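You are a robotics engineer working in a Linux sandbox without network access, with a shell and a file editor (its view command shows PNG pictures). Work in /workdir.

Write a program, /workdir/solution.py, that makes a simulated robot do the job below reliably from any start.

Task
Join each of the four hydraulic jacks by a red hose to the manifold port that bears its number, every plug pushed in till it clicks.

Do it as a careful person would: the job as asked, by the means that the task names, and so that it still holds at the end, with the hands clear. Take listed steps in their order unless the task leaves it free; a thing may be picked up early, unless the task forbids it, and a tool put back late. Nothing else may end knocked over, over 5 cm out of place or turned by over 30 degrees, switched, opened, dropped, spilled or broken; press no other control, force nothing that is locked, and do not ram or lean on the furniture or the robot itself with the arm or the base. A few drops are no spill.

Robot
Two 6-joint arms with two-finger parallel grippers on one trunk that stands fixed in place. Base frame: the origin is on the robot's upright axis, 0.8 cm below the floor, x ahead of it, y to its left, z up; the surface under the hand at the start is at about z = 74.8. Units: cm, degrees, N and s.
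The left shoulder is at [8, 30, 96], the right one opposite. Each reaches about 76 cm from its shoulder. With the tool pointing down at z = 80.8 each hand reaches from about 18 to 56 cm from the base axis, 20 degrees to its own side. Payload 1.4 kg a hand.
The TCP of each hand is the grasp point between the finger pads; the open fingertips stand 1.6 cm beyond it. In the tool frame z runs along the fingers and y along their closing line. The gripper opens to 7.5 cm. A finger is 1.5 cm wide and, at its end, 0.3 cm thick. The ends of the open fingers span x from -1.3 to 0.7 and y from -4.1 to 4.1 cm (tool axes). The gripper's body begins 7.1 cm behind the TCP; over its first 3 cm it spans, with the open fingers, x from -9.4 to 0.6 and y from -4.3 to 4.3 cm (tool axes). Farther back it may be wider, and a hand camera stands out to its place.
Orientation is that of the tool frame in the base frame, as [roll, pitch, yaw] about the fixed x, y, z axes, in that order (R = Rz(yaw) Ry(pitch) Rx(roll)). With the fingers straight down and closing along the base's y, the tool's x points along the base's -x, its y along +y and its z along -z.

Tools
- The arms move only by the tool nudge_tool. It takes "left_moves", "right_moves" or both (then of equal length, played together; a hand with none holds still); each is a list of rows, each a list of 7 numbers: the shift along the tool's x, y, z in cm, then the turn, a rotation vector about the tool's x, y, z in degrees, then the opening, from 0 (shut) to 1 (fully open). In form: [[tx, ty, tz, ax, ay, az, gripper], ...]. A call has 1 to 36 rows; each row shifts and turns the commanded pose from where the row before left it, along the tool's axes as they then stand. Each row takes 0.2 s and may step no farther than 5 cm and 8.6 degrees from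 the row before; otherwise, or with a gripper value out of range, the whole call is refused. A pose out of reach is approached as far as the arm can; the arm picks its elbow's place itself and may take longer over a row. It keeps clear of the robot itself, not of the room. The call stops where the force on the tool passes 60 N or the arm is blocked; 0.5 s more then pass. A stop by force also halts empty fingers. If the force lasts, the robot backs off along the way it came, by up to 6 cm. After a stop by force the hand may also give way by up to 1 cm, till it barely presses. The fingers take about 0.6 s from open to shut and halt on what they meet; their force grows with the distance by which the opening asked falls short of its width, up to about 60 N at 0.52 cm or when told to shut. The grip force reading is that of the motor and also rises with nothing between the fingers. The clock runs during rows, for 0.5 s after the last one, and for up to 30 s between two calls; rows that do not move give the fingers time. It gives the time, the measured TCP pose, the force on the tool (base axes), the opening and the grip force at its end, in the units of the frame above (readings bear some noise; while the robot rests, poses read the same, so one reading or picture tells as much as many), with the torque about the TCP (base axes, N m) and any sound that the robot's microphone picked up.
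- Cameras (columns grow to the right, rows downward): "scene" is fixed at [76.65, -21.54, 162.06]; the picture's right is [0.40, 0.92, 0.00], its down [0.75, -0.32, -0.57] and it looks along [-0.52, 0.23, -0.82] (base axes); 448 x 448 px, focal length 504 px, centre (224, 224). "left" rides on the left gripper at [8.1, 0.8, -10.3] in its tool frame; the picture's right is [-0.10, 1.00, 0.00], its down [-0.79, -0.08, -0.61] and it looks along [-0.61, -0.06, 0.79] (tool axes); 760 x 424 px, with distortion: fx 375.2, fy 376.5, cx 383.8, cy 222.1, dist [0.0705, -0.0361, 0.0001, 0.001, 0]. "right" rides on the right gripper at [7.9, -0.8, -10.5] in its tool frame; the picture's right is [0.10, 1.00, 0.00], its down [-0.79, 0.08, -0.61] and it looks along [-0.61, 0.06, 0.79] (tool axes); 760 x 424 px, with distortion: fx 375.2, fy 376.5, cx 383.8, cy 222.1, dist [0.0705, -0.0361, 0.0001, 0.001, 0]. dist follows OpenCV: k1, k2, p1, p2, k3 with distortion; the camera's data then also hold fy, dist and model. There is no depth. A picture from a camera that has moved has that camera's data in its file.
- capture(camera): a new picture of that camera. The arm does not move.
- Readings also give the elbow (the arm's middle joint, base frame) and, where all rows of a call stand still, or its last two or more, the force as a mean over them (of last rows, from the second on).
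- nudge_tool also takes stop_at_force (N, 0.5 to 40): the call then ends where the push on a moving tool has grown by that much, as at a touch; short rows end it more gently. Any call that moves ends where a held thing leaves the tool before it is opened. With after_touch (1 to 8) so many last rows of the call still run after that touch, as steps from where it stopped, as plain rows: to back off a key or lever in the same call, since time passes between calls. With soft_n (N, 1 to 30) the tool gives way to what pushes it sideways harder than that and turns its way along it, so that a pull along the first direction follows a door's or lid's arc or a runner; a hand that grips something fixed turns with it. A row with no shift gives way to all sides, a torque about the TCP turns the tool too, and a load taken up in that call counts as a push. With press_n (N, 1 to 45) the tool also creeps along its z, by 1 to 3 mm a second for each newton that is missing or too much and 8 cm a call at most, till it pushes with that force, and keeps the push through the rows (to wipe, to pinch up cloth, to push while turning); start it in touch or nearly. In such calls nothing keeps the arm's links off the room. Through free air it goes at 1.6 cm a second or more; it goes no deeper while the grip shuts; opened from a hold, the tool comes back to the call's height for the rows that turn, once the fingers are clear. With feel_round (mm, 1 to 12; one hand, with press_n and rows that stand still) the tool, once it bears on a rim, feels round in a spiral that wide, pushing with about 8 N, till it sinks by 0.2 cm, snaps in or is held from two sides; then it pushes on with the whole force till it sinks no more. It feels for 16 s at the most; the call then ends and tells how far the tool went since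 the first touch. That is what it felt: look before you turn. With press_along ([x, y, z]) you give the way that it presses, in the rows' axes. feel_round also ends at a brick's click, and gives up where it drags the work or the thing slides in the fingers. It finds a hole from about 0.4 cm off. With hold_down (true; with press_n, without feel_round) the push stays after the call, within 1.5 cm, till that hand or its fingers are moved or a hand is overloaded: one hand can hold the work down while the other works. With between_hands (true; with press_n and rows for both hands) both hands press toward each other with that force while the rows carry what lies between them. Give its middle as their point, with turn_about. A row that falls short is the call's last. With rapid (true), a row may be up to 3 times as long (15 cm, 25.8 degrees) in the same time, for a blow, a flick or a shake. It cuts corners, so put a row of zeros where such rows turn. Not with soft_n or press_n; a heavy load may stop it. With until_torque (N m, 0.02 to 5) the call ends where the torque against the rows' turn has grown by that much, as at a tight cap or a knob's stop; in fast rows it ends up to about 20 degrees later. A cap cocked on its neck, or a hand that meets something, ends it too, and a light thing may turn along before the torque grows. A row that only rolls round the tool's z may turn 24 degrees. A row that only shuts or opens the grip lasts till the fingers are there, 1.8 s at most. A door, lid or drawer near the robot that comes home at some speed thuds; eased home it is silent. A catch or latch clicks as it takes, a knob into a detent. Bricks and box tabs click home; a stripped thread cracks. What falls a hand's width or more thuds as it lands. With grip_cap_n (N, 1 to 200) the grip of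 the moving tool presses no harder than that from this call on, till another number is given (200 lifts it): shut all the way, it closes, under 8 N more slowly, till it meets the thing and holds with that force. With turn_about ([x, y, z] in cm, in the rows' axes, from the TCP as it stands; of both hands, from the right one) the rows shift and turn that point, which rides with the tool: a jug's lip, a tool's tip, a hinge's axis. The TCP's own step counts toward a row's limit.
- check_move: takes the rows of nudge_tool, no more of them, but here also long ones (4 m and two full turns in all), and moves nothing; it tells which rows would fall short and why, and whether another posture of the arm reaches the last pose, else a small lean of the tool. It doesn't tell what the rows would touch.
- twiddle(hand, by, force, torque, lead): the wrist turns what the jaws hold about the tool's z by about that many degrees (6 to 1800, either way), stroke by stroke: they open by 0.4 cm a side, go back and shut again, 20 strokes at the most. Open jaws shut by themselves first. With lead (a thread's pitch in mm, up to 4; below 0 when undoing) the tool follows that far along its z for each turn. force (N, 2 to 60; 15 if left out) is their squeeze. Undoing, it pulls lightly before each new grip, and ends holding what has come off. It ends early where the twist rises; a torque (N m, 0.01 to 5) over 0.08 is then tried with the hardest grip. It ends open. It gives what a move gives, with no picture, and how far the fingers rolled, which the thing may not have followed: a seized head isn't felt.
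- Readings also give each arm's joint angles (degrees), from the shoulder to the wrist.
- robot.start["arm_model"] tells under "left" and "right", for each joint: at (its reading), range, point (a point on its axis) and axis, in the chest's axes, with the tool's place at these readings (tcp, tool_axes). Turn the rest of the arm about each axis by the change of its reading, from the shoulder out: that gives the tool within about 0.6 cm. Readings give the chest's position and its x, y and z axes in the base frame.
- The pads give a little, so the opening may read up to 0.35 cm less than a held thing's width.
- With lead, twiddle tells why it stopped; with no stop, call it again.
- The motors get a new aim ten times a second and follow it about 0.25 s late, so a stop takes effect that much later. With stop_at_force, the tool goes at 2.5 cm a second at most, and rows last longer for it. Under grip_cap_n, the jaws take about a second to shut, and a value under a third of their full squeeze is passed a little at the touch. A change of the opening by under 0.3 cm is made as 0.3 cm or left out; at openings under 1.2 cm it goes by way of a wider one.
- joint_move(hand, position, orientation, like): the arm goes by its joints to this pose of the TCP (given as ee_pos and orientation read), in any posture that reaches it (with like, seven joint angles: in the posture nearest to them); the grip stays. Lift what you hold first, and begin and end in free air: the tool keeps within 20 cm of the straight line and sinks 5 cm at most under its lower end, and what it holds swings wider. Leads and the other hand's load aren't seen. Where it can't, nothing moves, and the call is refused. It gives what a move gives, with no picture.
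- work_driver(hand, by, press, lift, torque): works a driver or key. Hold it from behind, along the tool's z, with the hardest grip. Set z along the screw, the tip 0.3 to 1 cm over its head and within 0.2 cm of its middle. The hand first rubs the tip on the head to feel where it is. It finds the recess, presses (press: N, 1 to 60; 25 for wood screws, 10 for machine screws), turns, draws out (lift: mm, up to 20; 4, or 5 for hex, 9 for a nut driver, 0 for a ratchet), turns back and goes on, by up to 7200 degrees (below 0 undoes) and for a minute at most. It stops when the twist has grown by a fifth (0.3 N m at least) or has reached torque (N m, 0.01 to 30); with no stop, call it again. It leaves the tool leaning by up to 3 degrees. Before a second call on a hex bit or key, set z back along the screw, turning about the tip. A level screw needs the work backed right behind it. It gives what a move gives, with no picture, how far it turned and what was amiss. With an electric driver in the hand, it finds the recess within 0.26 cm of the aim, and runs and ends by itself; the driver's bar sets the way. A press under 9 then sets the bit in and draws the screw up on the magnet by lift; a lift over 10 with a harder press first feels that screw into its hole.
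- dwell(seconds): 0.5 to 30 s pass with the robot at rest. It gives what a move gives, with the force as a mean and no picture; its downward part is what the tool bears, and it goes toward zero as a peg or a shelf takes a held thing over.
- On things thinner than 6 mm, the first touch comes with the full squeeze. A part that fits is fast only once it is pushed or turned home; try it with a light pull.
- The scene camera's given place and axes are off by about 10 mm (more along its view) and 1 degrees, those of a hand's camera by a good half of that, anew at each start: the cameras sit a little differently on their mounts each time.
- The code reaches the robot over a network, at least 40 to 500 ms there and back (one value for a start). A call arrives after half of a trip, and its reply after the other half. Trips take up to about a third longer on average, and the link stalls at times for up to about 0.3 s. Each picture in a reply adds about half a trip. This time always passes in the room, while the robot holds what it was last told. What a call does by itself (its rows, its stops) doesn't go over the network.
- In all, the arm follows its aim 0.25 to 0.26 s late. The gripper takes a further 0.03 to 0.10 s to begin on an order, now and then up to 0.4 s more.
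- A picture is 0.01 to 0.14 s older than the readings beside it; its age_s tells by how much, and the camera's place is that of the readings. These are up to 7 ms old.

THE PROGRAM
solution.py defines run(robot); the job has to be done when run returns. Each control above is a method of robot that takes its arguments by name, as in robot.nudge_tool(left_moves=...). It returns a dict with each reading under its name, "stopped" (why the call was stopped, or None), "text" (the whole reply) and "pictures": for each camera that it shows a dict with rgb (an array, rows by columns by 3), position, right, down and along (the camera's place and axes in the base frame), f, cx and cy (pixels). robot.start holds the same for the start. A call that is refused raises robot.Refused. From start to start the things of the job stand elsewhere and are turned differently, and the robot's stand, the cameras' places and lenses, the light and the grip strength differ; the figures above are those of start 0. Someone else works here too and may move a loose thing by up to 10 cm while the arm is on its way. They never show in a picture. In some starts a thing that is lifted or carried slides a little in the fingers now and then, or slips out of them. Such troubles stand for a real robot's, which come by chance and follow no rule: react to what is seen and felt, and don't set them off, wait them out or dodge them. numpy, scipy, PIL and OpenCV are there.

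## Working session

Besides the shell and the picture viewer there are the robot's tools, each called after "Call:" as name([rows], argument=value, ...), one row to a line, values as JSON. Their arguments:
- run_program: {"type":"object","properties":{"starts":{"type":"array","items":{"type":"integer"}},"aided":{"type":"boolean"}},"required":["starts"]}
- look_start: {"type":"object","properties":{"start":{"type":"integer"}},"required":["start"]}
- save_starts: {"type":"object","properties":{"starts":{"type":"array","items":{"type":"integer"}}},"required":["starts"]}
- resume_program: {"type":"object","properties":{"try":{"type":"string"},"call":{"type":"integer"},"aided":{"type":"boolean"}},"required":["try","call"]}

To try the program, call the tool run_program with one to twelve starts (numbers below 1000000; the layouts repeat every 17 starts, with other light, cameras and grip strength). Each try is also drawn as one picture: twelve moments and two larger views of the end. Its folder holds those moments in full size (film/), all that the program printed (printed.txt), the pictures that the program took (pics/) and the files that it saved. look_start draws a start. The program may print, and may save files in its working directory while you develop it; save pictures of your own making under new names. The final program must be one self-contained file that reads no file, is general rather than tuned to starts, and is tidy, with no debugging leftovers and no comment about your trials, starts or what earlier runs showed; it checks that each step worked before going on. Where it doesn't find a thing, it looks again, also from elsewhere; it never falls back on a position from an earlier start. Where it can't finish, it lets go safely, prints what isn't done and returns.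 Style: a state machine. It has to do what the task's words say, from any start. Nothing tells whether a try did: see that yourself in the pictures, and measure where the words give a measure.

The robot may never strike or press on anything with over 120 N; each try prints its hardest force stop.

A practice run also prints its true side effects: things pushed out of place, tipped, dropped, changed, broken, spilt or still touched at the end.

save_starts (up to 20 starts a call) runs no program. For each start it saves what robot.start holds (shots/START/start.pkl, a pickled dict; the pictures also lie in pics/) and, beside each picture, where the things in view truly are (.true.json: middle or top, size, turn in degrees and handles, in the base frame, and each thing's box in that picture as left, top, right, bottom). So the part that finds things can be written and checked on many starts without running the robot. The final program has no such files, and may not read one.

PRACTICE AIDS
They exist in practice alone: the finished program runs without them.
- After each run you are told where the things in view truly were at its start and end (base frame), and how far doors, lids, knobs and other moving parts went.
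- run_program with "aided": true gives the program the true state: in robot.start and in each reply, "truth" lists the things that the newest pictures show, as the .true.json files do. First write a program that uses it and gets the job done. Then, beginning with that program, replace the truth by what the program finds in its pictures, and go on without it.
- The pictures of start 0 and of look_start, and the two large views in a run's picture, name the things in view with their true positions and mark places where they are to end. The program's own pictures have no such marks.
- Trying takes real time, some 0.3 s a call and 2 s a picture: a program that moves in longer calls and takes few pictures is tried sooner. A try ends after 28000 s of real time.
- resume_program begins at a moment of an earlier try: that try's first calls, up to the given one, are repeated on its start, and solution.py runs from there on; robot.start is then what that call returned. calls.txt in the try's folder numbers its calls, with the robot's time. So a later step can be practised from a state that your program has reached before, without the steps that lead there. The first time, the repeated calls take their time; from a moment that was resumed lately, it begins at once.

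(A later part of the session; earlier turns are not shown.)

```bash
cd /workdir && wc -l parts/*.py dev/dbg.py && cat parts/a_geometry.py parts/b_rig.py
```

```text
  126 parts/a_geometry.py
  160 parts/b_rig.py
  170 parts/c_model.py
  147 parts/d_plug.py
   77 parts/e_survey.py
  240 parts/f_hose.py
  150 parts/g_arm.py
  236 parts/g_space.py
  449 parts/h_job.py
   48 dev/dbg.py
 1803 total
import collections
import copy
import functools
import itertools
import re

import cv2
import numpy as np
from scipy import ndimage
from scipy.optimize import linear_sum_assignment
from scipy.spatial.distance import cdist
from scipy.spatial.transform import Rotation

# ---------------------------------------------------------------- geometry

EX, EY, EZ = np.eye(3)


def rot(vector):
    """Rotation matrix of a rotation vector in degrees."""
    return cv2.Rodrigues(np.radians(np.asarray(vector, float)))[0]


def rotvec(matrix):
    return Rotation.from_matrix(matrix).as_rotvec(degrees=True)


def pose(rotation=None, position=(0, 0, 0)):
    T = np.eye(4)
    if rotation is not None:
        T[:3, :3] = rotation
    T[:3, 3] = position
    return T


def twist(values):
    """Pose of a shift (three values, cm) and a turn (three values, degrees)."""
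    return pose(rot(values[3:6]), values[:3])


def inv(T):
    return pose(T[:3, :3].T, -T[:3, :3].T @ T[:3, 3])


def apply(T, points):
    return np.asarray(points, float) @ T[:3, :3].T + T[:3, 3]


def shifted(T, shift):
    return pose(T[:3, :3], T[:3, 3] + shift)


def unit(v):
    v = np.asarray(v, float)
    return v / np.maximum(np.linalg.norm(v, axis=-1, keepdims=True), 1e-12)


def wrap(angle):
    return (angle + 180) % 360 - 180


def hand_axes(tilt, yaw=0.0, lean=0.0):
    """Fingers down, tipped forward by tilt, leaned sideways by lean, heading along yaw."""
    return rot(EZ * yaw) @ rot(EX * lean) @ rot(-EY * tilt) @ np.diag([-1.0, 1.0, -1.0])


def robust_fit(residuals, x0, prior_mean, prior_info, scale, rounds=6):
    """Gauss-Newton fit with Cauchy weights and a Gaussian prior; gives the estimate and its information."""
    x = np.array(x0, float)
    for _ in range(rounds):
        r = residuals(x)
        J = np.stack([(residuals(x + step) - r) / 1e-3 for step in np.eye(len(x)) * 1e-3], -1)
        w = 1 / (1 + (r / scale) ** 2)
        info = J.T @ (J * w[:, None]) + prior_info
        step = np.linalg.solve(info, J.T @ (w * r) + prior_info @ (x - prior_mean))
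        x = x - step
        if np.abs(step).max() < 2e-3:
            break
    return x, info


class View:
    """A picture with its lens model; T is the camera's pose in the frame that it is used in."""

    def __init__(self, picture):
        self.rgb = np.asarray(picture["rgb"], np.uint8)
        axes = np.array([picture["right"], picture["down"], picture["along"]], float).T
        self.given = pose(Rotation.from_matrix(axes).as_matrix(), picture["position"])
        self.T = self.given
        self.K = np.array([[picture["f"], 0, picture["cx"]],
                           [0, picture.get("fy", picture["f"]), picture["cy"]], [0, 0, 1]], float)
        self.dist = np.array(picture.get("dist", np.zeros(5)), float)
        self.size = np.array(self.rgb.shape[1::-1])
        self.clear = np.ones(self.rgb.shape[:2], np.uint8)

    def project(self, points, T=None):
        T = self.T if T is None else T
        q = (np.asarray(points, float) - T[:3, 3]) @ T[:3, :3]
        depth = np.maximum(q[..., 2], 0.05)
        x, y = q[..., 0] / depth, q[..., 1] / depth
        k1, k2, p1, p2, k3 = self.dist
        r2 = np.minimum(x * x + y * y, 2.0)
        k = 1 + r2 * (k1 + r2 * (k2 + r2 * k3))
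        u = x * k + 2 * p1 * x * y + p2 * (r2 + 2 * x * x)
        v = y * k + 2 * p2 * x * y + p1 * (r2 + 2 * y * y)
        return np.stack([u * self.K[0, 0] + self.K[0, 2], v * self.K[1, 1] + self.K[1, 2]], -1)

    def rays(self, pixels):
        flat = cv2.undistortPoints(np.asarray(pixels, float).reshape(-1, 1, 2), self.K, self.dist).reshape(-1, 2)
        return unit(np.c_[flat, np.ones(len(flat))] @ self.T[:3, :3].T)

    def sees(self, pixels, margin=0):
        """Whether pixels lie in the picture and are not behind the fingers."""
        inside = np.all((pixels >= margin) & (pixels <= self.size - 1 - margin), -1)
        at = np.clip(np.rint(pixels), 0, self.size - 1).astype(int)
        return inside & (self.clear[at[..., 1], at[..., 0]] > 0)


def sample(image, pixels):
    """Bilinear samples of an image at an array of pixel positions of any shape."""
    flat = np.asarray(pixels, np.float32).reshape(-1, 2)
    count = len(flat)
    flat = np.concatenate([flat, np.zeros((-count % 1024, 2), np.float32)]).reshape(-1, 1024, 2)
    values = cv2.remap(image, flat, None, cv2.INTER_LINEAR, borderMode=cv2.BORDER_REPLICATE)
    return values.reshape((-1,) + image.shape[2:])[:count].reshape(pixels.shape[:-1] + image.shape[2:])


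# ---------------------------------------------------------------- the rig
# Rig frame: origin midway along the line of the socket mouths, x into the sockets, y to the left, z up.

TABLE_Z = -4.8
SOCKET_Y = np.array([25.0, 16.0, 6.9, 2.3, -2.3, -6.9, -16.0, -25.0])
IS_JACK = np.abs(SOCKET_Y) > 10
JACK_RADIUS = 3.2
MOUTHS = np.outer(SOCKET_Y, EY)
LABELS = MOUTHS + np.where(IS_JACK[:, None], [1.74, 0, 2.79], [3.23, 0, 2.96])
LABEL_SIZE = np.where(IS_JACK, 2.35, 2.23)
GLYPHS = """
.....+##+..... ..-++##++-.... ....++##++-... .......+##+...
...-+####-.... .-#######+-... ..-########-.. ......-####-..
..-######-.... .+##+--+##+... ..+##+--+##+.. ......+####-..
..+#--+##-.... -##+...-##+... .-##+...-###.. .....+#####-..
..--..+##-.... ----....+#+... ..---....###.. ....-##-+##-..
......+##-.... .......-##+... ........-##+.. ....+#+.+##-..
......+##-.... .......+##-... .....---###-.. ...+##..+##-..
......+##-.... .....-+##+.... .....+###+-... ..-##-..+##-..
......+##-.... ....-###+..... .....+####+... ..+#+...+##-..
......+##-.... ...-###+...... .......-+##+.. .+##....+##-..
......+##-.... ..-###-....... .........+##-. .###++++###+-.
......+##-.... .-###-........ .--+-....+##-. -############-
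......+##-.... -###-......... .+##+....###-. .+++++++###++.
..----###----. +###+----+-... .-###+--+###.. ........+##-..
.-+#########+. +##########-.. ..-########-.. ........+##-..
.-+#########+. +#########+... ...-++###+-... ........+##-..
"""


def label_template(number, size, scale, bow=(0, 0)):
    """A white label with its number and a little of the darker ground, at scale pixels to the cm.

    On a round jack the label's sides seem shifted: by bow (right, down) at 1 cm from its middle."""
    rows = [line.split()[number - 1] for line in GLYPHS.split("\n") if line]
    card = np.full((26, 26), 0.1, np.float32)
    card[2:24, 2:24] = 1
    left = 7 if number == 2 else 6
    card[5:21, left:left + 14] = [[1 - 0.3 * ".-+#".index(c) for c in row] for row in rows]
    side = 2 * int(0.59 * size * scale) + 1
    grid = (np.indices((side, side))[::-1].transpose(1, 2, 0) - side // 2) / scale
    return cv2.GaussianBlur(sample(card, (grid - grid[..., :1] ** 2 * bow) * 22 / size + 12.5), (0, 0), 0.6)


def mouth_template(scale):
    """The dark bore in a socket's steel face."""
    half = int(0.72 * scale)
    radius = np.hypot(*(np.indices((2 * half + 1,) * 2) - half)) / scale
    return np.clip((radius - 0.45) * scale / 1.5 + 0.5, 0, 1).astype(np.float32)


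def front_grid(centre, half_width, half_height, scale):
    """Points of an upright patch that faces the robot."""
    across = np.arange(-int(half_width * scale), int(half_width * scale) + 1) / scale
    down = np.arange(-int(half_height * scale), int(half_height * scale) + 1) / scale
    return np.asarray(centre) - across[None, :, None] * EY - down[:, None, None] * EZ


def match_shown(patch, shown, template):
    """Normalised correlation of a template with those pixels of a patch that show; 0 where too few do.

    The template's top rows don't count, since the edge over a label may be lit or dark."""
    def total(image, weights):
        return cv2.matchTemplate(image.astype(np.float32), weights.astype(np.float32), cv2.TM_CCORR)

    patch, ones = (patch - patch.mean()) * shown, np.ones_like(template)
    ones[:len(ones) // 9] = 0
    template = template * ones
    count = np.maximum(total(shown, ones), 1)
    seen, model = total(patch, ones), total(shown, template)
    spread = (total(patch ** 2, ones) - seen ** 2 / count) * (total(shown, template ** 2) - model ** 2 / count)
    score = (total(patch, template) - seen * model / count) / np.sqrt(np.maximum(spread, count))
    return np.where(count > 0.62 * ones.sum(), score, 0)


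def match_patch(view, image, centre, templates, reach, scale):
    """Looks for upright templates within reach of a point; gives the best pixel and each template's score."""
    half = templates[0].shape[0] // 2
    grid = front_grid(centre, (half + 0.5) / scale + reach, (half + 0.5) / scale + reach, scale)
    pixels = view.project(grid)
    patch, shown = sample(image, pixels), view.sees(pixels, 1)
    maps = [match_shown(patch, shown, template) for template in templates]
    scores = np.array([m.max() for m in maps])
    best = np.pad(maps[int(scores.argmax())], 1)
    row, col = np.unravel_index(best.argmax(), best.shape)
    if scores.max() <= 0 or not best[row - 1:row + 2, col - 1:col + 2].all():
        return None, scores * 0
    peak = [0.5 * (a - c) / min(a - 2 * b + c, -1e-6)
            for a, b, c in (best[row, col - 1:col + 2], best[row - 1:row + 2, col])]
    return view.project(grid[row + half - 1, col + half - 1] - (peak[0] * EY + peak[1] * EZ) / scale), scores


def rig_marks(view, reach, plugged=()):
    """Finds labels and empty bores near where view.T puts them.

    Gives their rig points, their pixels and, by socket, how well each number fits its label."""
    scale = 14
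    colour = view.rgb.astype(np.float32)
    blue, grey = cv2.GaussianBlur(colour[..., 2], (0, 0), 0.6), cv2.GaussianBlur(colour.mean(2), (0, 0), 0.6)
    points, pixels, readings = [], [], {}
    for socket in range(8):
        to_camera = view.T[:3, 3] - LABELS[socket]
        if -to_camera[0] < 0.35 * np.linalg.norm(to_camera) or not view.sees(view.project(LABELS[socket]), -40):
            continue
        bow = IS_JACK[socket] * np.clip(to_camera[1:] / to_camera[0], -1.4, 1.4) / (2 * JACK_RADIUS)
        numbers = [label_template(n, LABEL_SIZE[socket], scale, bow) for n in (1, 2, 3, 4)]
        pixel, scores = match_patch(view, blue, LABELS[socket], numbers, reach, scale)
        if scores.max() > 0.72:
            points.append(LABELS[socket])
            pixels.append(pixel)
            readings[socket] = scores
        if socket not in plugged:
            pixel, scores = match_patch(view, grey, MOUTHS[socket], [mouth_template(scale)], min(reach, 0.8), scale)
            if scores.max() > 0.72:
                points.append(MOUTHS[socket])
                pixels.append(pixel)
    return np.reshape(points, (-1, 3)), np.reshape(pixels, (-1, 2)), readings


def search_rig(view):
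    """Searches a whole picture for the row of labels, with no guess but that it stands ahead, within reach.

    view.T is in the base frame. Gives rig points and their pixels, or None."""
    scale = 8
    blue = cv2.GaussianBlur(view.rgb[..., 2].astype(np.float32), (0, 0), 0.6)
    grid = front_grid([53, 0, 82], 50, 17, scale)
    pixels = view.project(grid)
    patch = sample(blue, pixels)
    score = np.zeros(patch.shape, np.float32)
    for size, number in itertools.product((1.7, 2.0, 2.3, 2.65, 3.05), (1, 2, 3, 4)):
        template = label_template(number, size, scale)
        half = template.shape[0] // 2
        inner = score[half:-half, half:-half]
        np.maximum(inner, cv2.matchTemplate(patch, template, cv2.TM_CCOEFF_NORMED), out=inner)
    peaks = (score == ndimage.maximum_filter(score, 13)) & (score > 0.6) & view.sees(pixels, 4)
    order = np.argsort(-score[peaks])[:12]
    spots, worth = pixels[peaks][order], score[peaks][order]
    if len(spots) < 3:
        return None
    rays = view.rays(spots)
    level = view.T[:3, 3] + rays * ((82 - view.T[2, 3]) / np.minimum(rays[:, 2], -0.05))[:, None]
    best, best_pairs = 0, None
    for (a, b), (i, j) in itertools.product(itertools.permutations(range(len(spots)), 2),
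                                            itertools.combinations(range(8), 2)):
        seen, model = (level[a] - level[b])[:2], (LABELS[i] - LABELS[j])[:2]
        stretch = complex(*seen) / complex(*model)
        middle = complex(*level[a, :2]) - stretch * complex(*LABELS[i, :2])
        if not (0.75 < abs(stretch) < 1.3 and abs(np.angle(stretch, deg=True)) < 35 and abs(middle.imag) < 22):
            continue
        expected = middle + stretch * (LABELS[:, 0] + 1j * LABELS[:, 1])
        gaps = np.abs(expected[:, None] - (level[:, 0] + 1j * level[:, 1]))
        pairs = [(k, gaps[k].argmin()) for k in range(8) if gaps[k].min() < 1.3]
        total = sum(worth[n] * (1 - 0.3 * gaps[k, n]) for k, n in pairs)
        if total > best:
            best, best_pairs = total, pairs
    if best_pairs is None or len(best_pairs) < 5:
        return None
    return LABELS[[k for k, _ in best_pairs]], spots[[n for _, n in best_pairs]]
```

```bash
cd /workdir && cat parts/f_hose.py parts/g_arm.py
```

```text
# ---------------------------------------------------------------- which plugs share a hose

HOSE_LENGTH, HOSE_STEP = 37.0, 0.5
HOSE_Z = TABLE_Z + HOSE_RADIUS
HOSE_GAP = 6.0  # between the plugs of a hose that lies at ease
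NO_HOSE = 35.0  # what it costs to pair two ends with no hose seen between them
SURE = 15.0  # the lead in cost from which a pairing is trusted
# How far beside a socket a hose's loose end lies before its other end goes in, and the least and the most afterwards.
LANDING = np.array([[-6, -1, 2, 4, 6.5, 10, 14, 20, 28],
                    [-3, 0, 3.9, 5.2, 6.8, 9.5, 12.5, 13, 11.5],
                    [0, 5.5, 6, 7, 9.5, 12.2, 15, 18.5, 19.5]])
# By that gap, the loose plug's x and its turn away from the socket.
TRAILING = np.array([[-1, 5, 9, 12, 15, 18, 20], [-2.2, -2.3, -3.2, -5.5, -9.5, -11.5, -15], [-32, -3, 16, 28, 50, 60, 75]])


def hose_map(view, plugs):
    """What a step of a hose's middle line costs at each pixel: little on a red ridge, more beside it."""
    colour = cv2.GaussianBlur(view.rgb.astype(np.float32), (0, 0), 0.6)
    red = colour[..., 0] - colour[..., 1]
    stubs = view.project(np.reshape([apply(T, (FERRULE_END - 0.6) * EX) for T in plugs], (-1, 3)))
    table = view.project(np.stack(np.meshgrid(np.arange(-28, -2), np.arange(-25, 25), [TABLE_Z]), -1))
    low = np.median(sample(red, table[view.sees(table)]))
    usual = np.median(sample(red, stubs[view.sees(stubs)])) - low if view.sees(stubs).any() else 60
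    ridge = (red - low) / np.maximum(cv2.dilate(red, np.ones((25, 25))) - low, max(0.6 * usual, 10))
    cost = 3 * np.clip(0.95 - ridge, 0, 1) ** 1.5
    off_table = red < 0.35 * low
    cost[off_table | (view.clear == 0)] = 0.5
    cost[[0, -1]] = cost[:, [0, -1]] = 0.5
    return cost


def sag(length):
    """The share of a plug's height over the table that its hose still has after some length."""
    return 1 / (1 + (np.maximum(length, 0) / 9) ** 3)


def follow_hose(view, plug, others):
    """Follows the hose that leaves a plug, by a beam search. Gives what it costs to end at each of the others."""
    turns = np.array([-28, -18, -10, -4, 0, 4, 10, 18, 28])
    start = apply(plug, FERRULE_END * EX)
    ends = np.array([apply(T, FERRULE_END * EX) for T in others])
    ends_at, ends_way = ends[:, 0] + 1j * ends[:, 1], np.array([heading(T) for T in others])
    way = np.full(5, heading(plug) + 180)
    at = complex(*start[:2]) + 1j * np.exp(1j * np.radians(way)) * np.linspace(-0.4, 0.4, 5)
    cost, best = np.zeros(5), np.full(len(others), NO_HOSE)
    trail, paths, heights = at[:, None], [None] * len(others), [start[2]]
    for length in np.arange(HOSE_STEP, 1.25 * HOSE_LENGTH, HOSE_STEP):
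        before = np.repeat(at, len(turns))
        way = (way[:, None] + turns).ravel()
        at = before + HOSE_STEP * np.exp(1j * np.radians(way))
        height = HOSE_Z + 0.1 + (start[2] - HOSE_Z) * sag(length) + (ends[:, 2].min() - HOSE_Z) * sag(HOSE_LENGTH - length)
        line = np.stack([(before + at) / 2, at])
        seen = sample(view.hose_cost, view.project(np.stack([line.real, line.imag, height + 0 * line.real], -1)))
        cost = (cost[:, None] + (turns / 16) ** 2).ravel() + seen.mean(0) - 0.1
        order = np.argsort(cost)
        cells = np.rint(at.real * 5) + 1000 * np.rint(at.imag * 5) + 1e6 * np.rint(way % 360 / 8)
        order = order[np.sort(np.unique(cells[order], return_index=True)[1])][:700]
        at, way, cost = at[order], way[order], cost[order]
        trail = np.c_[trail[order // len(turns)], at]
        heights.append(height)
        arrival = (cost[:, None] + np.abs((at[:, None] - ends_at) / 0.6) ** 2 + (wrap(way[:, None] - ends_way) / 20) ** 2
                   + 5 * np.log1p(((length - HOSE_LENGTH) / 1.2) ** 2))
        for j in np.flatnonzero(arrival.min(0) < best):
            path = trail[arrival[:, j].argmin()]
            best[j], paths[j] = arrival[:, j].min(), np.c_[path.real, path.imag, heights]
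    return best, paths


def pairings(items):
    """All ways to split an even number of items into pairs."""
    if not items:
        yield []
    for k in range(1, len(items)):
        for rest in pairings(items[1:k] + items[k + 1:]):
            yield [(items[0], items[k])] + rest


def hairpin(first, second):
    """The likely middle line of a hose between two plugs."""
    t = np.linspace(0, 1, 200)[:, None]
    for handle in np.arange(4, 30):
        a, b, c, d = (apply(T, (FERRULE_END - back) * EX) for T, back in
                      ((first, 0), (first, handle), (second, handle), (second, 0)))
        curve = (1 - t) ** 3 * a + 3 * t * (1 - t) * ((1 - t) * b + t * c) + t ** 3 * d
        run = np.r_[0, np.cumsum(np.linalg.norm(np.diff(curve, axis=0), axis=1))]
        if run[-1] > HOSE_LENGTH - 1:
            break
    lengths = np.arange(0, run[-1], HOSE_STEP)
    heights = HOSE_Z + (a[2] - HOSE_Z) * sag(lengths) + (d[2] - HOSE_Z) * sag(run[-1] - lengths)
    return np.c_[np.interp(lengths, run, curve[:, 0]), np.interp(lengths, run, curve[:, 1]), heights]


def trailing_pose(end, socket, gap):
    """How the loose end of a hose lies at ease, at some gap beside the socket of its other end."""
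    side = 1 - 2 * end
    x, turn = (np.interp(gap, TRAILING[0], row) for row in TRAILING[1:])
    return pose(rot(EZ * side * turn), [x, SOCKET_Y[socket] + side * gap, PLUG_Z])


class Hose:
    """A hose's middle line and, for its left and its right end: the plug's pose, its socket (None while it is loose)
    and whether it surely belongs to this hose (None where the plug was not seen; guesses then tells where it may be)."""

    def __init__(self, plugs, sockets, sure=(True, True), line=None, guesses=()):
        self.traced = line is not None
        line = line if self.traced else hairpin(*plugs)
        way = np.unwrap(np.arctan2(*np.diff(line, axis=0).T[1::-1]))
        order = 1 if way[-1] > way[0] else -1
        self.plugs, self.sockets, self.sure = (list(both)[::order] for both in (plugs, sockets, sure))
        self.line, self.guesses = line[::order], guesses

    def loose_ends(self):
        return [end for end in (0, 1) if self.sockets[end] is None]

    def line_from(self, end):
        return self.line[::-1] if end else self.line

    def gap(self, end, socket):
        """How far an end lies beside a socket, toward its own side."""
        return (1 - 2 * end) * (self.plugs[end][1, 3] - SOCKET_Y[socket])

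    def seated(self, end, socket):
        """The hose as it is likely to lie with an end in a socket. It tries to keep its bend, so a loose other end
        is pulled along where it is left far behind, and pushed on a little where it is in the way."""
        if self.sockets[1 - end] is not None:
            return likely_hose(*sorted([socket, self.sockets[1 - end]]))
        gaps = np.linspace(*(np.interp(self.gap(1 - end, socket), LANDING[0], row) for row in LANDING[1:]), 5)
        guesses = [trailing_pose(1 - end, socket, gap) for gap in gaps]
        return Hose((seated_pose(socket), guesses[2]), (socket, None), (True, None), guesses=guesses)

    def laid(self, end, spot):
        """The loose hose as it is likely to lie with an end laid on a spot."""
        side, other = 2 * end - 1, self.plugs[1 - end]
        gap = side * (other - spot)[1, 3]
        guesses = [shifted(other, side * (np.clip(gap, 3, 15) - gap + aside) * EY) for aside in (-1.5, 0, 1.5)]
        return Hose((spot, guesses[1]), (None, None), (True, None), guesses=guesses)


@functools.lru_cache(None)
def likely_hose(*sockets):
    return Hose([seated_pose(socket) for socket in sockets], sockets)


def gather(sightings):
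    """Tells which plugs of different views are the same. Gives for each plug its pose and quality by view, best first."""
    plugs = []
    for view, found in sightings:
        gaps = np.array([[min(3, plug_gap(T, nearest_sight(plug))) for plug in plugs] for T, _ in found])
        same = dict(zip(*linear_sum_assignment(gaps.reshape(len(found), len(plugs)))))
        for k, fit in enumerate(found):
            if k in same and gaps[k, same[k]] < 3:
                plugs[same[k]][view] = fit
            else:
                plugs.append({view: fit})
    return sorted(plugs, key=lambda plug: -sum(quality - 0.5 for _, quality in plug.values()))


def nearest_sight(plug):
    return plug[min(plug, key=lambda view: np.linalg.norm((view.T - plug[view][0])[:3, 3]))][0]


class Layout:
    """The plugs, and which of them share a hose.

    sightings holds views, each with the loose plugs found in it; before is the layout as it last was."""

    def __init__(self, sightings, seated, partner, before):
        count, plugs = 8 - len(seated), gather(sightings)
        self.surplus = sum(max(quality for _, quality in plug.values()) > 0.72 for plug in plugs) - count
        self.missing = max(0, count - len(plugs))
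        self.sockets = [None] * len(plugs[:count]) + [socket for socket in sorted(seated) if partner[socket] not in seated]
        fixed = [seated_pose(socket) for socket in self.sockets if socket is not None]
        self.ends = [nearest_sight(plug) for plug in plugs[:count]] + fixed
        self.cost = np.zeros((len(self.ends) + self.missing,) * 2)
        self.cost[len(self.ends) - len(fixed):len(self.ends), len(self.ends) - len(fixed):len(self.ends)] = 2 * SURE
        places = np.reshape([T[:2, 3] for T in self.ends], (-1, 2))
        self.cost[:len(places), :len(places)] += 0.5 * np.maximum(cdist(places, places) - 18, 0)
        self.lines = {}
        for view, _ in sightings:
            self.trace(view, [plug[view][0] if view in plug else T for plug, T in zip(plugs[:count], self.ends)] + fixed)
        if self.ends and before is not None and before.ends:
            self.recall(before)
        self.ranked = sorted(((sum(self.cost[pair] for pair in pairs), dict(pairs + [pair[::-1] for pair in pairs]))
                              for pairs in pairings(list(range(len(self.cost))))), key=lambda entry: entry[0])
        self.mate = self.ranked[0][1]
        self.hoses = [self.hose(i, j) for i, j in self.mate.items() if i < j and i < len(self.ends)]
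        self.hoses += [joined_hose([view for view, _ in sightings], (socket, partner[socket]))
                       for socket in seated if IS_JACK[socket] and partner[socket] in seated]

    def trace(self, view, ends):
        """Adds what one view tells; its own places of the plugs fit its picture best."""
        cost = np.full(self.cost.shape, NO_HOSE)
        for i, end in enumerate(ends):
            cost[i, :len(ends)], lines = follow_hose(view, end, ends)
            for j, line in enumerate(lines):
                rank = cost[i, j] + np.linalg.norm((view.T - end)[:3, 3])
                if line is not None and rank < self.lines.get((i, j), (np.inf,))[0]:
                    self.lines[i, j] = rank, line
        self.cost += (cost + cost.T) / 2

    def recall(self, before):
        """Adds what is known from before about plugs that lie about where they did."""
        gaps = np.array([[plug_gap(T, U) for U in before.ends] for T in self.ends])
        change = 2 * np.log1p(gaps ** 2) + gaps * [[0.3 if socket is None else 5] for socket in self.sockets]
        count, size = len(before.ends), len(self.ends)
        known = np.array([[0.7 * min(before.doubt(i, j), 30) for j in range(count)] for i in range(count)])
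        self.cost[:size, :size] += (change[:, None, :, None] + known + change[None, :, None, :]).min((2, 3))

    def note_move(self, old, new):
        """Notes that some plugs were brought somewhere else."""
        gaps = [[plug_gap(T, end) for end in self.ends] for T in old]
        for k, i in zip(*linear_sum_assignment(gaps)):
            self.ends[i] = new[k]

    def doubt(self, i, j):
        """How much worse than the best the best pairing is that joins two ends."""
        return next((cost for cost, mate in self.ranked if mate[i] == j), np.inf) - self.ranked[0][0]

    def sure(self, i):
        """Whether it is plain which seated plug, if any, shares this end's hose."""
        seated = [j for j, socket in enumerate(self.sockets) if socket is not None]
        rivals = range(len(self.cost)) if self.mate[i] in seated else seated
        return all(self.doubt(i, j) > SURE for j in rivals if j != self.mate[i])

    def hose(self, i, j):
        if j >= len(self.ends):
            unseen = self.ends[i] @ pose(None, -np.sign(self.ends[i][1, 3]) * HOSE_GAP * EY)
            unseen[2, 3] = PLUG_Z
            return Hose((self.ends[i], unseen), (self.sockets[i], None), (self.sure(i), None), guesses=[unseen])
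        line = self.lines[j, i][1] if (j, i) in self.lines else self.lines[i, j][1][::-1] if (i, j) in self.lines else None
        return Hose(*zip(*[(self.ends[k], self.sockets[k], self.sure(k)) for k in (j, i)]), line)


def joined_hose(views, sockets):
    """A hose that is seated at both ends, as the nearest view shows it."""
    first, second = map(seated_pose, sockets)
    view = min(views, key=lambda view: np.linalg.norm((2 * view.T - first - second)[:3, 3]))
    return Hose((first, second), sockets, line=follow_hose(view, first, [second])[1][0])


# ---------------------------------------------------------------- an arm with its camera

JOINT_STIFFNESS = np.array([80, 80, 80, 10, 10, 10])  # N m a radian
JOINT_SLACK = np.array([0.1, 0.42, 0.2, 0.2, 0.22, 0.15])  # degrees by which friction holds a joint back
CRUISE_Z = 9.0
TOP_HEIGHT = 75.0  # of the table in the base frame, roughly


class Arm:
    """Moves a hand to poses in the rig frame. The soft joints trail their command, so it keeps count of that."""

    def __init__(self, robot, side):
        self.robot, self.side = robot, side
        self.sign = 1 if side == "left" else -1
        self.kinematics = Kinematics(robot.start, side)
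        self.calibration = Calibration(self.kinematics)
        self.clicks = 0
        self.read(robot.start)
        self.command, self.slack = self.reading, np.zeros(6)
        self.adrift = False  # after a stop the command is not known till the hand is free again
        self.opening = min(1.0, self.width / FULL_WIDTH)
        self.seat = inv(self.reading) @ View(robot.start["pictures"][side]).given

    def read(self, reply):
        self.q = np.array(reply[self.side + "_joint angles"])[self.kinematics.used]
        axes = Rotation.from_euler("xyz", reply[self.side + "_orientation"], degrees=True).as_matrix()
        self.reading = pose(axes, reply[self.side + "_ee_pos"])
        self.width = reply[self.side + "_width"]
        self.listen(reply)

    def listen(self, reply):
        self.clicks += bool(re.search(r"heard:.*(snap|click)", reply["text"]))
        debug_reply(self, reply)

    def tool(self):
        return self.calibration.to_rig(self.q) @ self.reading

    def from_base(self, position, tilt, yaw=0.0):
        """A hand's pose in the rig frame, from its place in the base frame with y toward the arm's own side."""
        base = twist(self.calibration.x[Calibration.BASE])
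        return base @ pose(hand_axes(tilt, self.sign * yaw), np.multiply(position, [1, self.sign, 1]))

    def solve(self, goal):
        """The joints' readings at a pose, and their room to their limits in degrees."""
        x = self.calibration.x
        q, room = self.kinematics.inverse(inv(twist(x[Calibration.BASE])) @ goal, self.kinematics.home)
        return q - x[Calibration.OFFSET] - x[Calibration.PLAY], room

    def room(self, *goals):
        return min(self.solve(goal)[1] for goal in goals)

    def lag(self):
        """The shift and turn by which the command leads the hand, beyond the joints' slack."""
        rest = self.command_for(self.q)
        shift, turn = (self.command - rest)[:3, 3], rotvec(self.command[:3, :3] @ rest[:3, :3].T)
        return np.r_[shift / max(1, np.linalg.norm(shift) / 2), turn / max(1, np.linalg.norm(turn) / 5)]

    def command_for(self, q, lag=(0,) * 6):
        T = self.kinematics.forward(q + self.slack)[0] @ inv(self.kinematics.forward(self.q)[0]) @ self.reading
        return pose(rot(lag[3:]) @ T[:3, :3], T[:3, 3] + lag[:3])

    def play(self, commands, step=4.5, turn=8.0, **options):
        """Leads the command through poses, a row at least for each. Tells whether it got to the end."""
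        rows, at = [], self.command
        for goal in commands:
            shift, spin = (goal - at)[:3, 3], rotvec(at[:3, :3].T @ goal[:3, :3])
            count = int(max(1, np.ceil(np.linalg.norm(shift) / step), np.ceil(np.linalg.norm(spin) / turn)))
            rows += [np.r_[shift @ at[:3, :3] @ rot(spin * k / count) / count, spin / count, self.opening].tolist()
                     for k in range(count)]
            at = goal
        for first in range(0, len(rows), 36):
            reply = self.robot.nudge_tool(**{self.side + "_moves": rows[first:first + 36]}, **options)
            self.read(reply)
            if reply["stopped"] or "out of reach" in reply["text"]:
                self.command, self.adrift = self.reading, True
                return False
        self.command = at
        return True

    def move(self, *goals, step=4.5, lag=None):
        """Leads the hand through poses, taking up the slack of each joint that turns back."""
        commands, lag = [], self.lag() if lag is None else lag
        for before, goal in zip((self.tool(), *goals), goals):
            q = self.solve(goal)[0]
            back = self.kinematics.toward(self.kinematics.forward(q)[0] @ inv(goal) @ before, q)[0]
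            self.slack = np.clip(self.slack - 4 * back, -JOINT_SLACK, JOINT_SLACK)
            commands.append(self.command_for(q, lag))
        arrived = self.play(commands + commands[-1:], step)
        if arrived and self.adrift:
            self.command = self.command_for(self.q)
        return arrived

    def travel(self, goal, height=CRUISE_Z, step=4.5):
        """Goes to a pose by way of a height that clears plugs and hoses."""
        ends = self.tool(), goal
        raised = [shifted(T, EZ * (height - T[2, 3])) for T in ends if T[2, 3] < height - 0.5]
        self.adrift = not self.move(*raised, goal, step=step)

    def grip(self, opening, force=200):
        self.opening = opening
        self.play([self.command] * 4, grip_cap_n=force)

    def park(self):
        goal = self.from_base([24, 36, 100], 5)
        if np.linalg.norm((goal - self.tool())[:3, 3]) > 5:
            self.travel(goal)

    def loaded(self, goal, lag, point, force):
        """The command that holds the hand at a pose while a point on it presses along x with a force."""
        q = self.solve(goal)[0]
        T, points, axes = self.kinematics.forward(q)
        torques = np.cross(axes, apply(T @ inv(goal), point) - points) @ (T @ inv(goal))[:3, 0] * force / 100
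        return self.command_for(q + np.degrees(torques / JOINT_STIFFNESS), lag)

    def capture(self):
        reply = self.robot.capture(camera=self.side)
        self.listen(reply)
        view = View(reply["pictures"][self.side])
        view.q, self.reading = self.q, view.given @ inv(self.seat)
        mask_fingers(view, self.seat @ twist(self.calibration.x[Calibration.SEAT]), self.width, 2)
        return view

    def capture_past_fingers(self):
        """One picture made of two, with the fingers open and shut, so that they hide next to nothing."""
        view = self.capture()
        self.grip(float(self.opening < 0.5))
        other = self.capture()
        rays = view.rays(np.indices(view.clear.shape)[::-1].reshape(2, -1).T).reshape(view.rgb.shape)
        same = other.project(view.T[:3, 3] + rays * (view.T[2, 3] - TOP_HEIGHT) / np.maximum(-rays[..., 2:], 0.3))
        rgb, clear = sample(other.rgb, same), sample(other.clear, same)
        free = [cv2.distanceTransform(mask, cv2.DIST_L2, 3) for mask in (view.clear, clear)]
        gain = np.median(((view.rgb + 1.0) / (rgb + 1.0))[np.minimum(*free) > 10], 0)
        filled = free[0] < np.minimum(free[1], 12)
        view.rgb = np.where(filled[..., None], np.clip(rgb * gain, 0, 255).astype(np.uint8), view.rgb)
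        view.clear = view.clear | clear
        return view

    def place(self, view, plugged, keep=0.0, held=None, first=None):
        """Sets a view's pose by the rig's marks. keep tells how much of the joints' play still holds."""
        self.calibration.forget_play(keep)
        clear = view.clear.copy()
        if held is not None:
            view.T = self.calibration.camera(view)
            mask_plug(view, self.tool() @ held)
        view.marks_seen, view.numbers = self.calibration.observe_rig(view, plugged, first)
        view.clear, view.tone = clear, tones(view)
        debug_view(self, view)
        return view
```

```bash
cd /workdir && cat parts/g_space.py
```

```text
# ---------------------------------------------------------------- room for the hand, and the order of the work

GRIP_BACK, GRIP_UP = 1.5, 0.74  # the TCP behind and over the middle of a held hexagon
PAD_AHEAD = 0.7  # the middle of the pads before the TCP
GRIP_WIDTH = 3.15
PINCH_WIDTH, PINCH_FORCE = 2.4, 25  # for taking a hose or a ferrule
# Ways to take a plug: the fingers' turn against its axis and their tilt. Tilted further, they stand back from the rig.
GRIPS = [(turn, tilt) for tilt in (30, 36) for turn in (0, -12, 12, -24, 24)]
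GRIP_COSTS = np.array([0.12 * abs(turn) + 0.3 * (tilt - 30) for turn, tilt in GRIPS])
CROWDED, BARRED = 30.0, 100.0  # what a grip costs with a loose thing, or a fixed thing, in the way
READY_GAPS = (5, 6.5, 8, 9.5)  # a loose end that lies so far beside its mate's socket stays about where it is

# An end of a hose is taken to its socket, or laid ready on a spot; after is the hose as it is then likely to lie.
Step = collections.namedtuple("Step", "cost trouble hose end socket spot after arm grip")


def grip_pose(plug, turn=0, tilt=30):
    """The hand's pose on a plug, whatever the plug's roll."""
    pitch = -np.degrees(np.arcsin(plug[2, 0]))
    level = pose(rot(EZ * heading(plug)) @ rot(EY * pitch * (abs(pitch) > 4)), plug[:3, 3])
    return level @ pose(rot(EZ * turn), (PAD_AHEAD - GRIP_BACK) * EX) @ pose(hand_axes(tilt), [-PAD_AHEAD, 0, GRIP_UP])


def grip_width(turn):
    return GRIP_WIDTH + 0.03 * abs(turn)


@functools.lru_cache(None)
def hand_points(width):
    """Points on the fingers and the gripper's body, in the tool frame."""
    behind = np.arange(-1.6, 10, 0.6)
    front = np.interp(behind, [-1.6, 2.1, 5.5, 7.1], [-0.5, -3.9, -9, -9.4])
    thickness = np.interp(behind, [-1.6, 1.16, 4.33, 5.3], [0.3, 0.75, 2.06, 2.6])
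    return np.array([[x, side * (width / 2 + out), -z] for z, edge, thick in zip(behind, front, thickness)
                     for x in np.linspace(edge, 0.6, 5) for out in (0, thick) for side in (-1, 1)])


def plug_balls(plug):
    """A plug as a row of balls: x, y, z and radius."""
    places = np.outer([-2.4, -1.7, -0.7, 0, 0.7, 1.7, 2.4], EX)
    return np.c_[apply(plug, places), [FERRULE_RADIUS] * 2 + [HEX_CORNER] * 3 + [NIPPLE_RADIUS] * 2]


def hose_balls(hose, end=None, skip=5.0):
    """The fixed, the hanging and the lying parts of a hose as balls, without the plug and the first stretch at an end."""
    run = HOSE_STEP * np.arange(len(hose.line))
    doubt = np.minimum(0.15 * np.minimum(run, run[::-1]), 0 if hose.traced else 1.5)
    balls = np.c_[hose.line_from(end), HOSE_RADIUS + doubt][run >= (0 if end is None else skip)]
    hangs = balls[:, 2] > PLUG_Z + 0.6
    fixed, lying = [balls[:0]], [balls[~hangs]]
    for other in {0, 1} - {end}:
        (lying if hose.sockets[other] is None else fixed).append(plug_balls(hose.plugs[other]))
    return np.vstack(fixed), balls[hangs], np.vstack(lying)


def clutter(hoses, own, end, skip=5.0):
    """The balls of all hoses that an end of one of them has to mind."""
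    return [np.vstack(balls) for balls in zip(*[hose_balls(hose, end if hose is own else None, skip) for hose in hoses])]


def ball_distance(clouds, balls):
    """The least distance from each cloud of points to balls; points without a height count at any height."""
    gaps = cdist(clouds.reshape(-1, clouds.shape[-1]), balls[:, :clouds.shape[-1]]) - balls[:, 3]
    return gaps.reshape(len(clouds), -1).min(1, initial=9.0)


def rig_distance(clouds):
    x, y, z = np.moveaxis(clouds, -1, 0)
    aside = np.abs(y[..., None] - SOCKET_Y)
    jacks = np.maximum(np.hypot(x - 5, aside[..., IS_JACK].min(-1)) - JACK_RADIUS, z - 7)
    sockets = np.maximum(np.hypot(aside.min(-1), z) - 1.3, -x)
    manifold, plate = np.maximum(3.25 - x, z - 10), np.maximum(1 - x, z - TABLE_Z - 1.2)
    return np.min([jacks, sockets, manifold, plate], (0, -1))


class Room:
    """The room that the hand needs to come down to each of some poses, and to lift a plug from there."""

    def __init__(self, hands, widths, plugs=()):
        widths = np.broadcast_to(widths, len(hands))
        tips = np.array([[x, y, 1.6] for x in (-0.5, 0.6) for y in np.linspace(-0.5, 0.5, 7)])
        self.points = np.array([apply(hand, hand_points(width)) for hand, width in zip(hands, widths)])
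        self.column = np.array([apply(hand, tips * [1, width + 0.3, 1])[:, :2] for hand, width in zip(hands, widths)])
        if plugs:
            self.column = np.hstack([self.column, [plug_balls(plug)[:-2, :2] for plug in plugs]])
        self.rig = rig_distance(self.points)

    @classmethod
    def for_grips(cls, plugs, grips=GRIPS):
        return cls(*zip(*[(grip_pose(plug, *grip), grip_width(grip[0]), plug) for plug in plugs for grip in grips]))

    def trouble(self, balls, rig=True):
        """What each pose costs for the things that are near."""
        fixed, hanging, lying = balls
        hard = np.minimum(ball_distance(self.points, fixed), self.rig if rig else 9)
        high = np.minimum(ball_distance(self.column, hanging) - 0.9, ball_distance(self.column, fixed) - 0.15)
        low = ball_distance(self.column, lying) - 0.15
        return (np.select([hard < 0.2, high < 0, low < 0], [BARRED, 1.5 * CROWDED, CROWDED], 0)
                + 10 * np.maximum(0, 1 - hard) + 8 * np.maximum(0, np.maximum(1.3 - high, 0.9 - low)))


def way_out(plug, hanging):
    """The shift along the table after which a plug rises without catching on the sockets or a hanging hose."""
    shifts = np.outer(np.arange(0, 4.1, 0.5), -plug[:3, 0] * [1, 1, 0])
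    gaps = ball_distance(plug_balls(plug)[-3:, :2] + shifts[:, None, :2], hanging)
    shift = shifts[np.minimum(gaps, 1.2).argmax()]
    return shift - max(0.5, (tip_of(plug) + shift)[0] + 1.5) * EX


def reach_trouble(arm, hand):
    room = arm.room(hand, shifted(hand, 7 * EZ))
    return BARRED if room < 3 else 0.2 * max(0, 25 - room) + 0.3 * max(0, -arm.sign * hand[1, 3] - 3)


def can_push(arm, socket):
    return arm.room(grip_pose(seated_pose(socket))) >= 20


class Planner:
    """Shares out the hoses and orders the plugs that are left, so that each is likely to lie free when its turn comes."""

    def __init__(self, hoses, partner, arms):
        self.arms = arms
        self.hoses = tuple(sorted(hoses, key=lambda hose: -sum(hose.plugs)[1, 3]))
        self.pairs = sorted({tuple(sorted(pair)) for pair in partner.items()}, key=lambda pair: -SOCKET_Y[list(pair)].sum())
        for method in (self.rest, self.moves, self.room, self.nearness, self.fetch):
            setattr(self, method.__name__, functools.lru_cache(None)(method))

    def steps(self):
        """Each step that could come next. The loose hoses go to the free pairs of sockets in about the order they lie."""
        begun = [next((pair for pair in self.pairs if set(pair) & set(hose.sockets)), None) for hose in self.hoses]
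        free = [pair for pair in self.pairs if pair not in begun]
        for order in itertools.permutations(range(len(free))):
            changes = np.abs(np.arange(len(free)) - order)
            if (changes <= 1).all():
                rest = (free[k] for k in order)
                for step in self.options(self.hoses, tuple(pair or next(rest) for pair in begun)):
                    yield step._replace(cost=step.cost + 3 * changes.sum())

    def options(self, hoses, pairs):
        """The next steps for one sharing out, each with the cost of it and of all that follows."""
        half_done = sum(len(hose.loose_ends()) == 1 for hose in hoses)
        for k, (hose, pair) in enumerate(zip(hoses, pairs)):
            for end, socket, spot, bring, after in self.moves(hose, pair):
                nearness, fetch = np.array([self.nearness(hose, end, other) for other in hoses]), self.fetch(hose, end)
                costs = np.minimum(nearness, 0.8 * BARRED).sum(0)[:, None] + fetch + bring + GRIP_COSTS
                arm, grip = divmod(costs[0].argmin(), len(GRIPS))
                cost = costs.min((1, 2)).mean() + half_done + 0.97 * self.rest(hoses[:k] + (after,) + hoses[k + 1:], pairs)
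                trouble = nearness[:, 0, grip].max() + fetch[arm, grip]
                yield Step(cost, trouble, hose, end, socket, spot, after, self.arms[arm], GRIPS[grip])

    def rest(self, hoses, pairs):
        return min((step.cost for step in self.options(hoses, pairs)), default=0.0)

    def moves(self, hose, pair):
        """What can be done with a hose: the end, its socket, a spot or None, the cost by arm and the hose afterwards."""
        moves = []
        for end in hose.loose_ends():
            socket = pair[1 - end] if pair[end] in hose.sockets else pair[end]
            moves.append((end, socket, None, self.bring(seated_pose(socket)), hose.seated(end, socket)))
            if hose in self.hoses and len(hose.loose_ends()) == 2 and not 4 < hose.gap(end, pair[1 - end]) < 11:
                spots = [pose(None, [x, SOCKET_Y[pair[1 - end]] + (1 - 2 * end) * gap, PLUG_Z])
                         for gap in READY_GAPS for x in (-5, -8, -11)]
                trouble = spot_trouble(self.hoses, hose, end, spots) + 0.4 * np.array([plug_gap(spots[4], T) for T in spots])
                spot = spots[trouble.argmin()]
                moves.append((end, socket, spot, self.bring(spot) + 5 + 0.3 * trouble.min(), hose.laid(end, spot)))
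        return moves

    def room(self, hose, end):
        return Room.for_grips(hose.guesses if hose.sure[end] is None else [hose.plugs[end]])

    def nearness(self, hose, end, other):
        """What each grip costs for another hose, by each place where a plug may lie."""
        balls = hose_balls(other, end if other is hose else None)
        return self.room(hose, end).trouble(balls, other is hose).reshape(-1, len(GRIPS))

    def fetch(self, hose, end):
        """By arm, the cost of reaching each grip on a plug."""
        return np.array([[reach_trouble(arm, grip_pose(hose.plugs[end], *grip)) for grip in GRIPS] for arm in self.arms])

    def bring(self, goal):
        """By arm, the cost of bringing a plug to a pose; an arm that does not reach it has to hand the plug over."""
        rooms = np.array([[arm.room(grip_pose(goal))] for arm in self.arms])
        return np.where(rooms < 20, 25, 0.1 * np.maximum(0, 60 - rooms))


def plan_drag(hoses, hose, end, arms, least, shunned):
    """How to pull a plug clear by its ferrule or its hose, by at least some way, not at the shunned places.

    Gives the arm, the hand's pose on the hose and the motion to make, or None."""
    plug, line = hose.plugs[end], hose.line_from(end)
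    holds = [(0.0, apply(plug, -2.6 * EX), plug[:3, 0])]
    holds += [(k * HOSE_STEP, line[k], line[k - 2] - line[k + 2]) for k in range(3, 20, 2)]
    pinches = []
    for (length, point, way), turn, arm in itertools.product(holds, (0, -20, 20), arms):
        level = pose(rot(EZ * (np.degrees(np.arctan2(way[1], way[0])) + turn)), [*point[:2], PLUG_Z - 0.2])
        hand = level @ pose(hand_axes(30), [-PAD_AHEAD, 0, GRIP_UP])
        cost = Room([hand], PINCH_WIDTH).trouble(clutter(hoses, hose, end, length + 5))[0]
        cost += 20 * sum(np.linalg.norm(hand[:3, 3] - place) < 2.5 for place in shunned)
        if cost < BARRED:
            pinches.append((cost + reach_trouble(arm, hand) + 1.5 * length + 0.1 * abs(turn), arm, hand))
    # A hose gives easily round its bend, but springs back from a pull along it unless it is loose at both ends.
    bend = line[len(line) * 2 // 5] * [1, 1, 0]
    motions = [pose(rot(EZ * turn), bend - back * EX) @ pose(None, -bend)
               for turn in range(-36, 37, 6) for back in ((0.5, 4, 7) if len(hose.loose_ends()) == 2 else (0.5,))]
    motions = [motion for motion in motions if plug_gap(motion @ plug, plug) > least]
    balls = clutter(hoses, hose, end, HOSE_LENGTH / 2)
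    plans = []
    for motion in motions:
        motion = shifted(motion, min(0, 0.5 - tip_of(motion @ plug)[0]) * EX)
        places = [shifted(motion @ plug, spring * unit((plug - motion @ plug)[:3, 3])) for spring in (0, 1.5)]
        outcome = Room.for_grips(places).trouble(balls).reshape(2, -1).min(1).mean() + 0.4 * plug_gap(places[0], plug)
        for cost, arm, hand in sorted(pinches, key=lambda pinch: pinch[0])[:4]:
            way = [shifted(motion @ hand, share * (hand - motion @ hand)[:3, 3]) for share in np.linspace(0, 0.8, 5)]
            worst = Room(way, 1.0).trouble((*balls[:2], balls[2][:0])).max()
            if max(worst, outcome) < BARRED:
                plans.append((outcome + 0.5 * cost + 0.2 * worst, arm, hand, motion))
    return next((plan[1:] for plan in sorted(plans, key=lambda plan: plan[0]) if plan[1].room(plan[3] @ plan[2]) > 3), None)


def spot_trouble(hoses, hose, end, spots):
    """What it costs to lay a plug on each of some spots and to take it from there again."""
    return Room([grip_pose(spot) for spot in spots], GRIP_WIDTH + 1.5, spots).trouble(clutter(hoses, hose, end, HOSE_LENGTH / 2))


def free_spot(hoses, hose, end, arms):
    """A pose on the table, near where a plug lay, at which each of these arms can take it."""
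    if hose.sockets[1 - end] is None:
        places = [(x, y) for x in (-4, -8, -12, -16) for y in np.arange(-36, 37, 1.5)]
    else:
        places = [trailing_pose(end, hose.sockets[1 - end], gap)[:2, 3] - [1, 0] for gap in range(5, 16)]
    spots = [pose(None, [*place, PLUG_Z]) for place in places]
    costs = spot_trouble(hoses, hose, end, spots) + [0.5 * plug_gap(spot, hose.plugs[end]) for spot in spots]
    return next((spots[k] for k in costs.argsort() if all(arm.room(grip_pose(spots[k])) > 18 for arm in arms)), hose.plugs[end])
```

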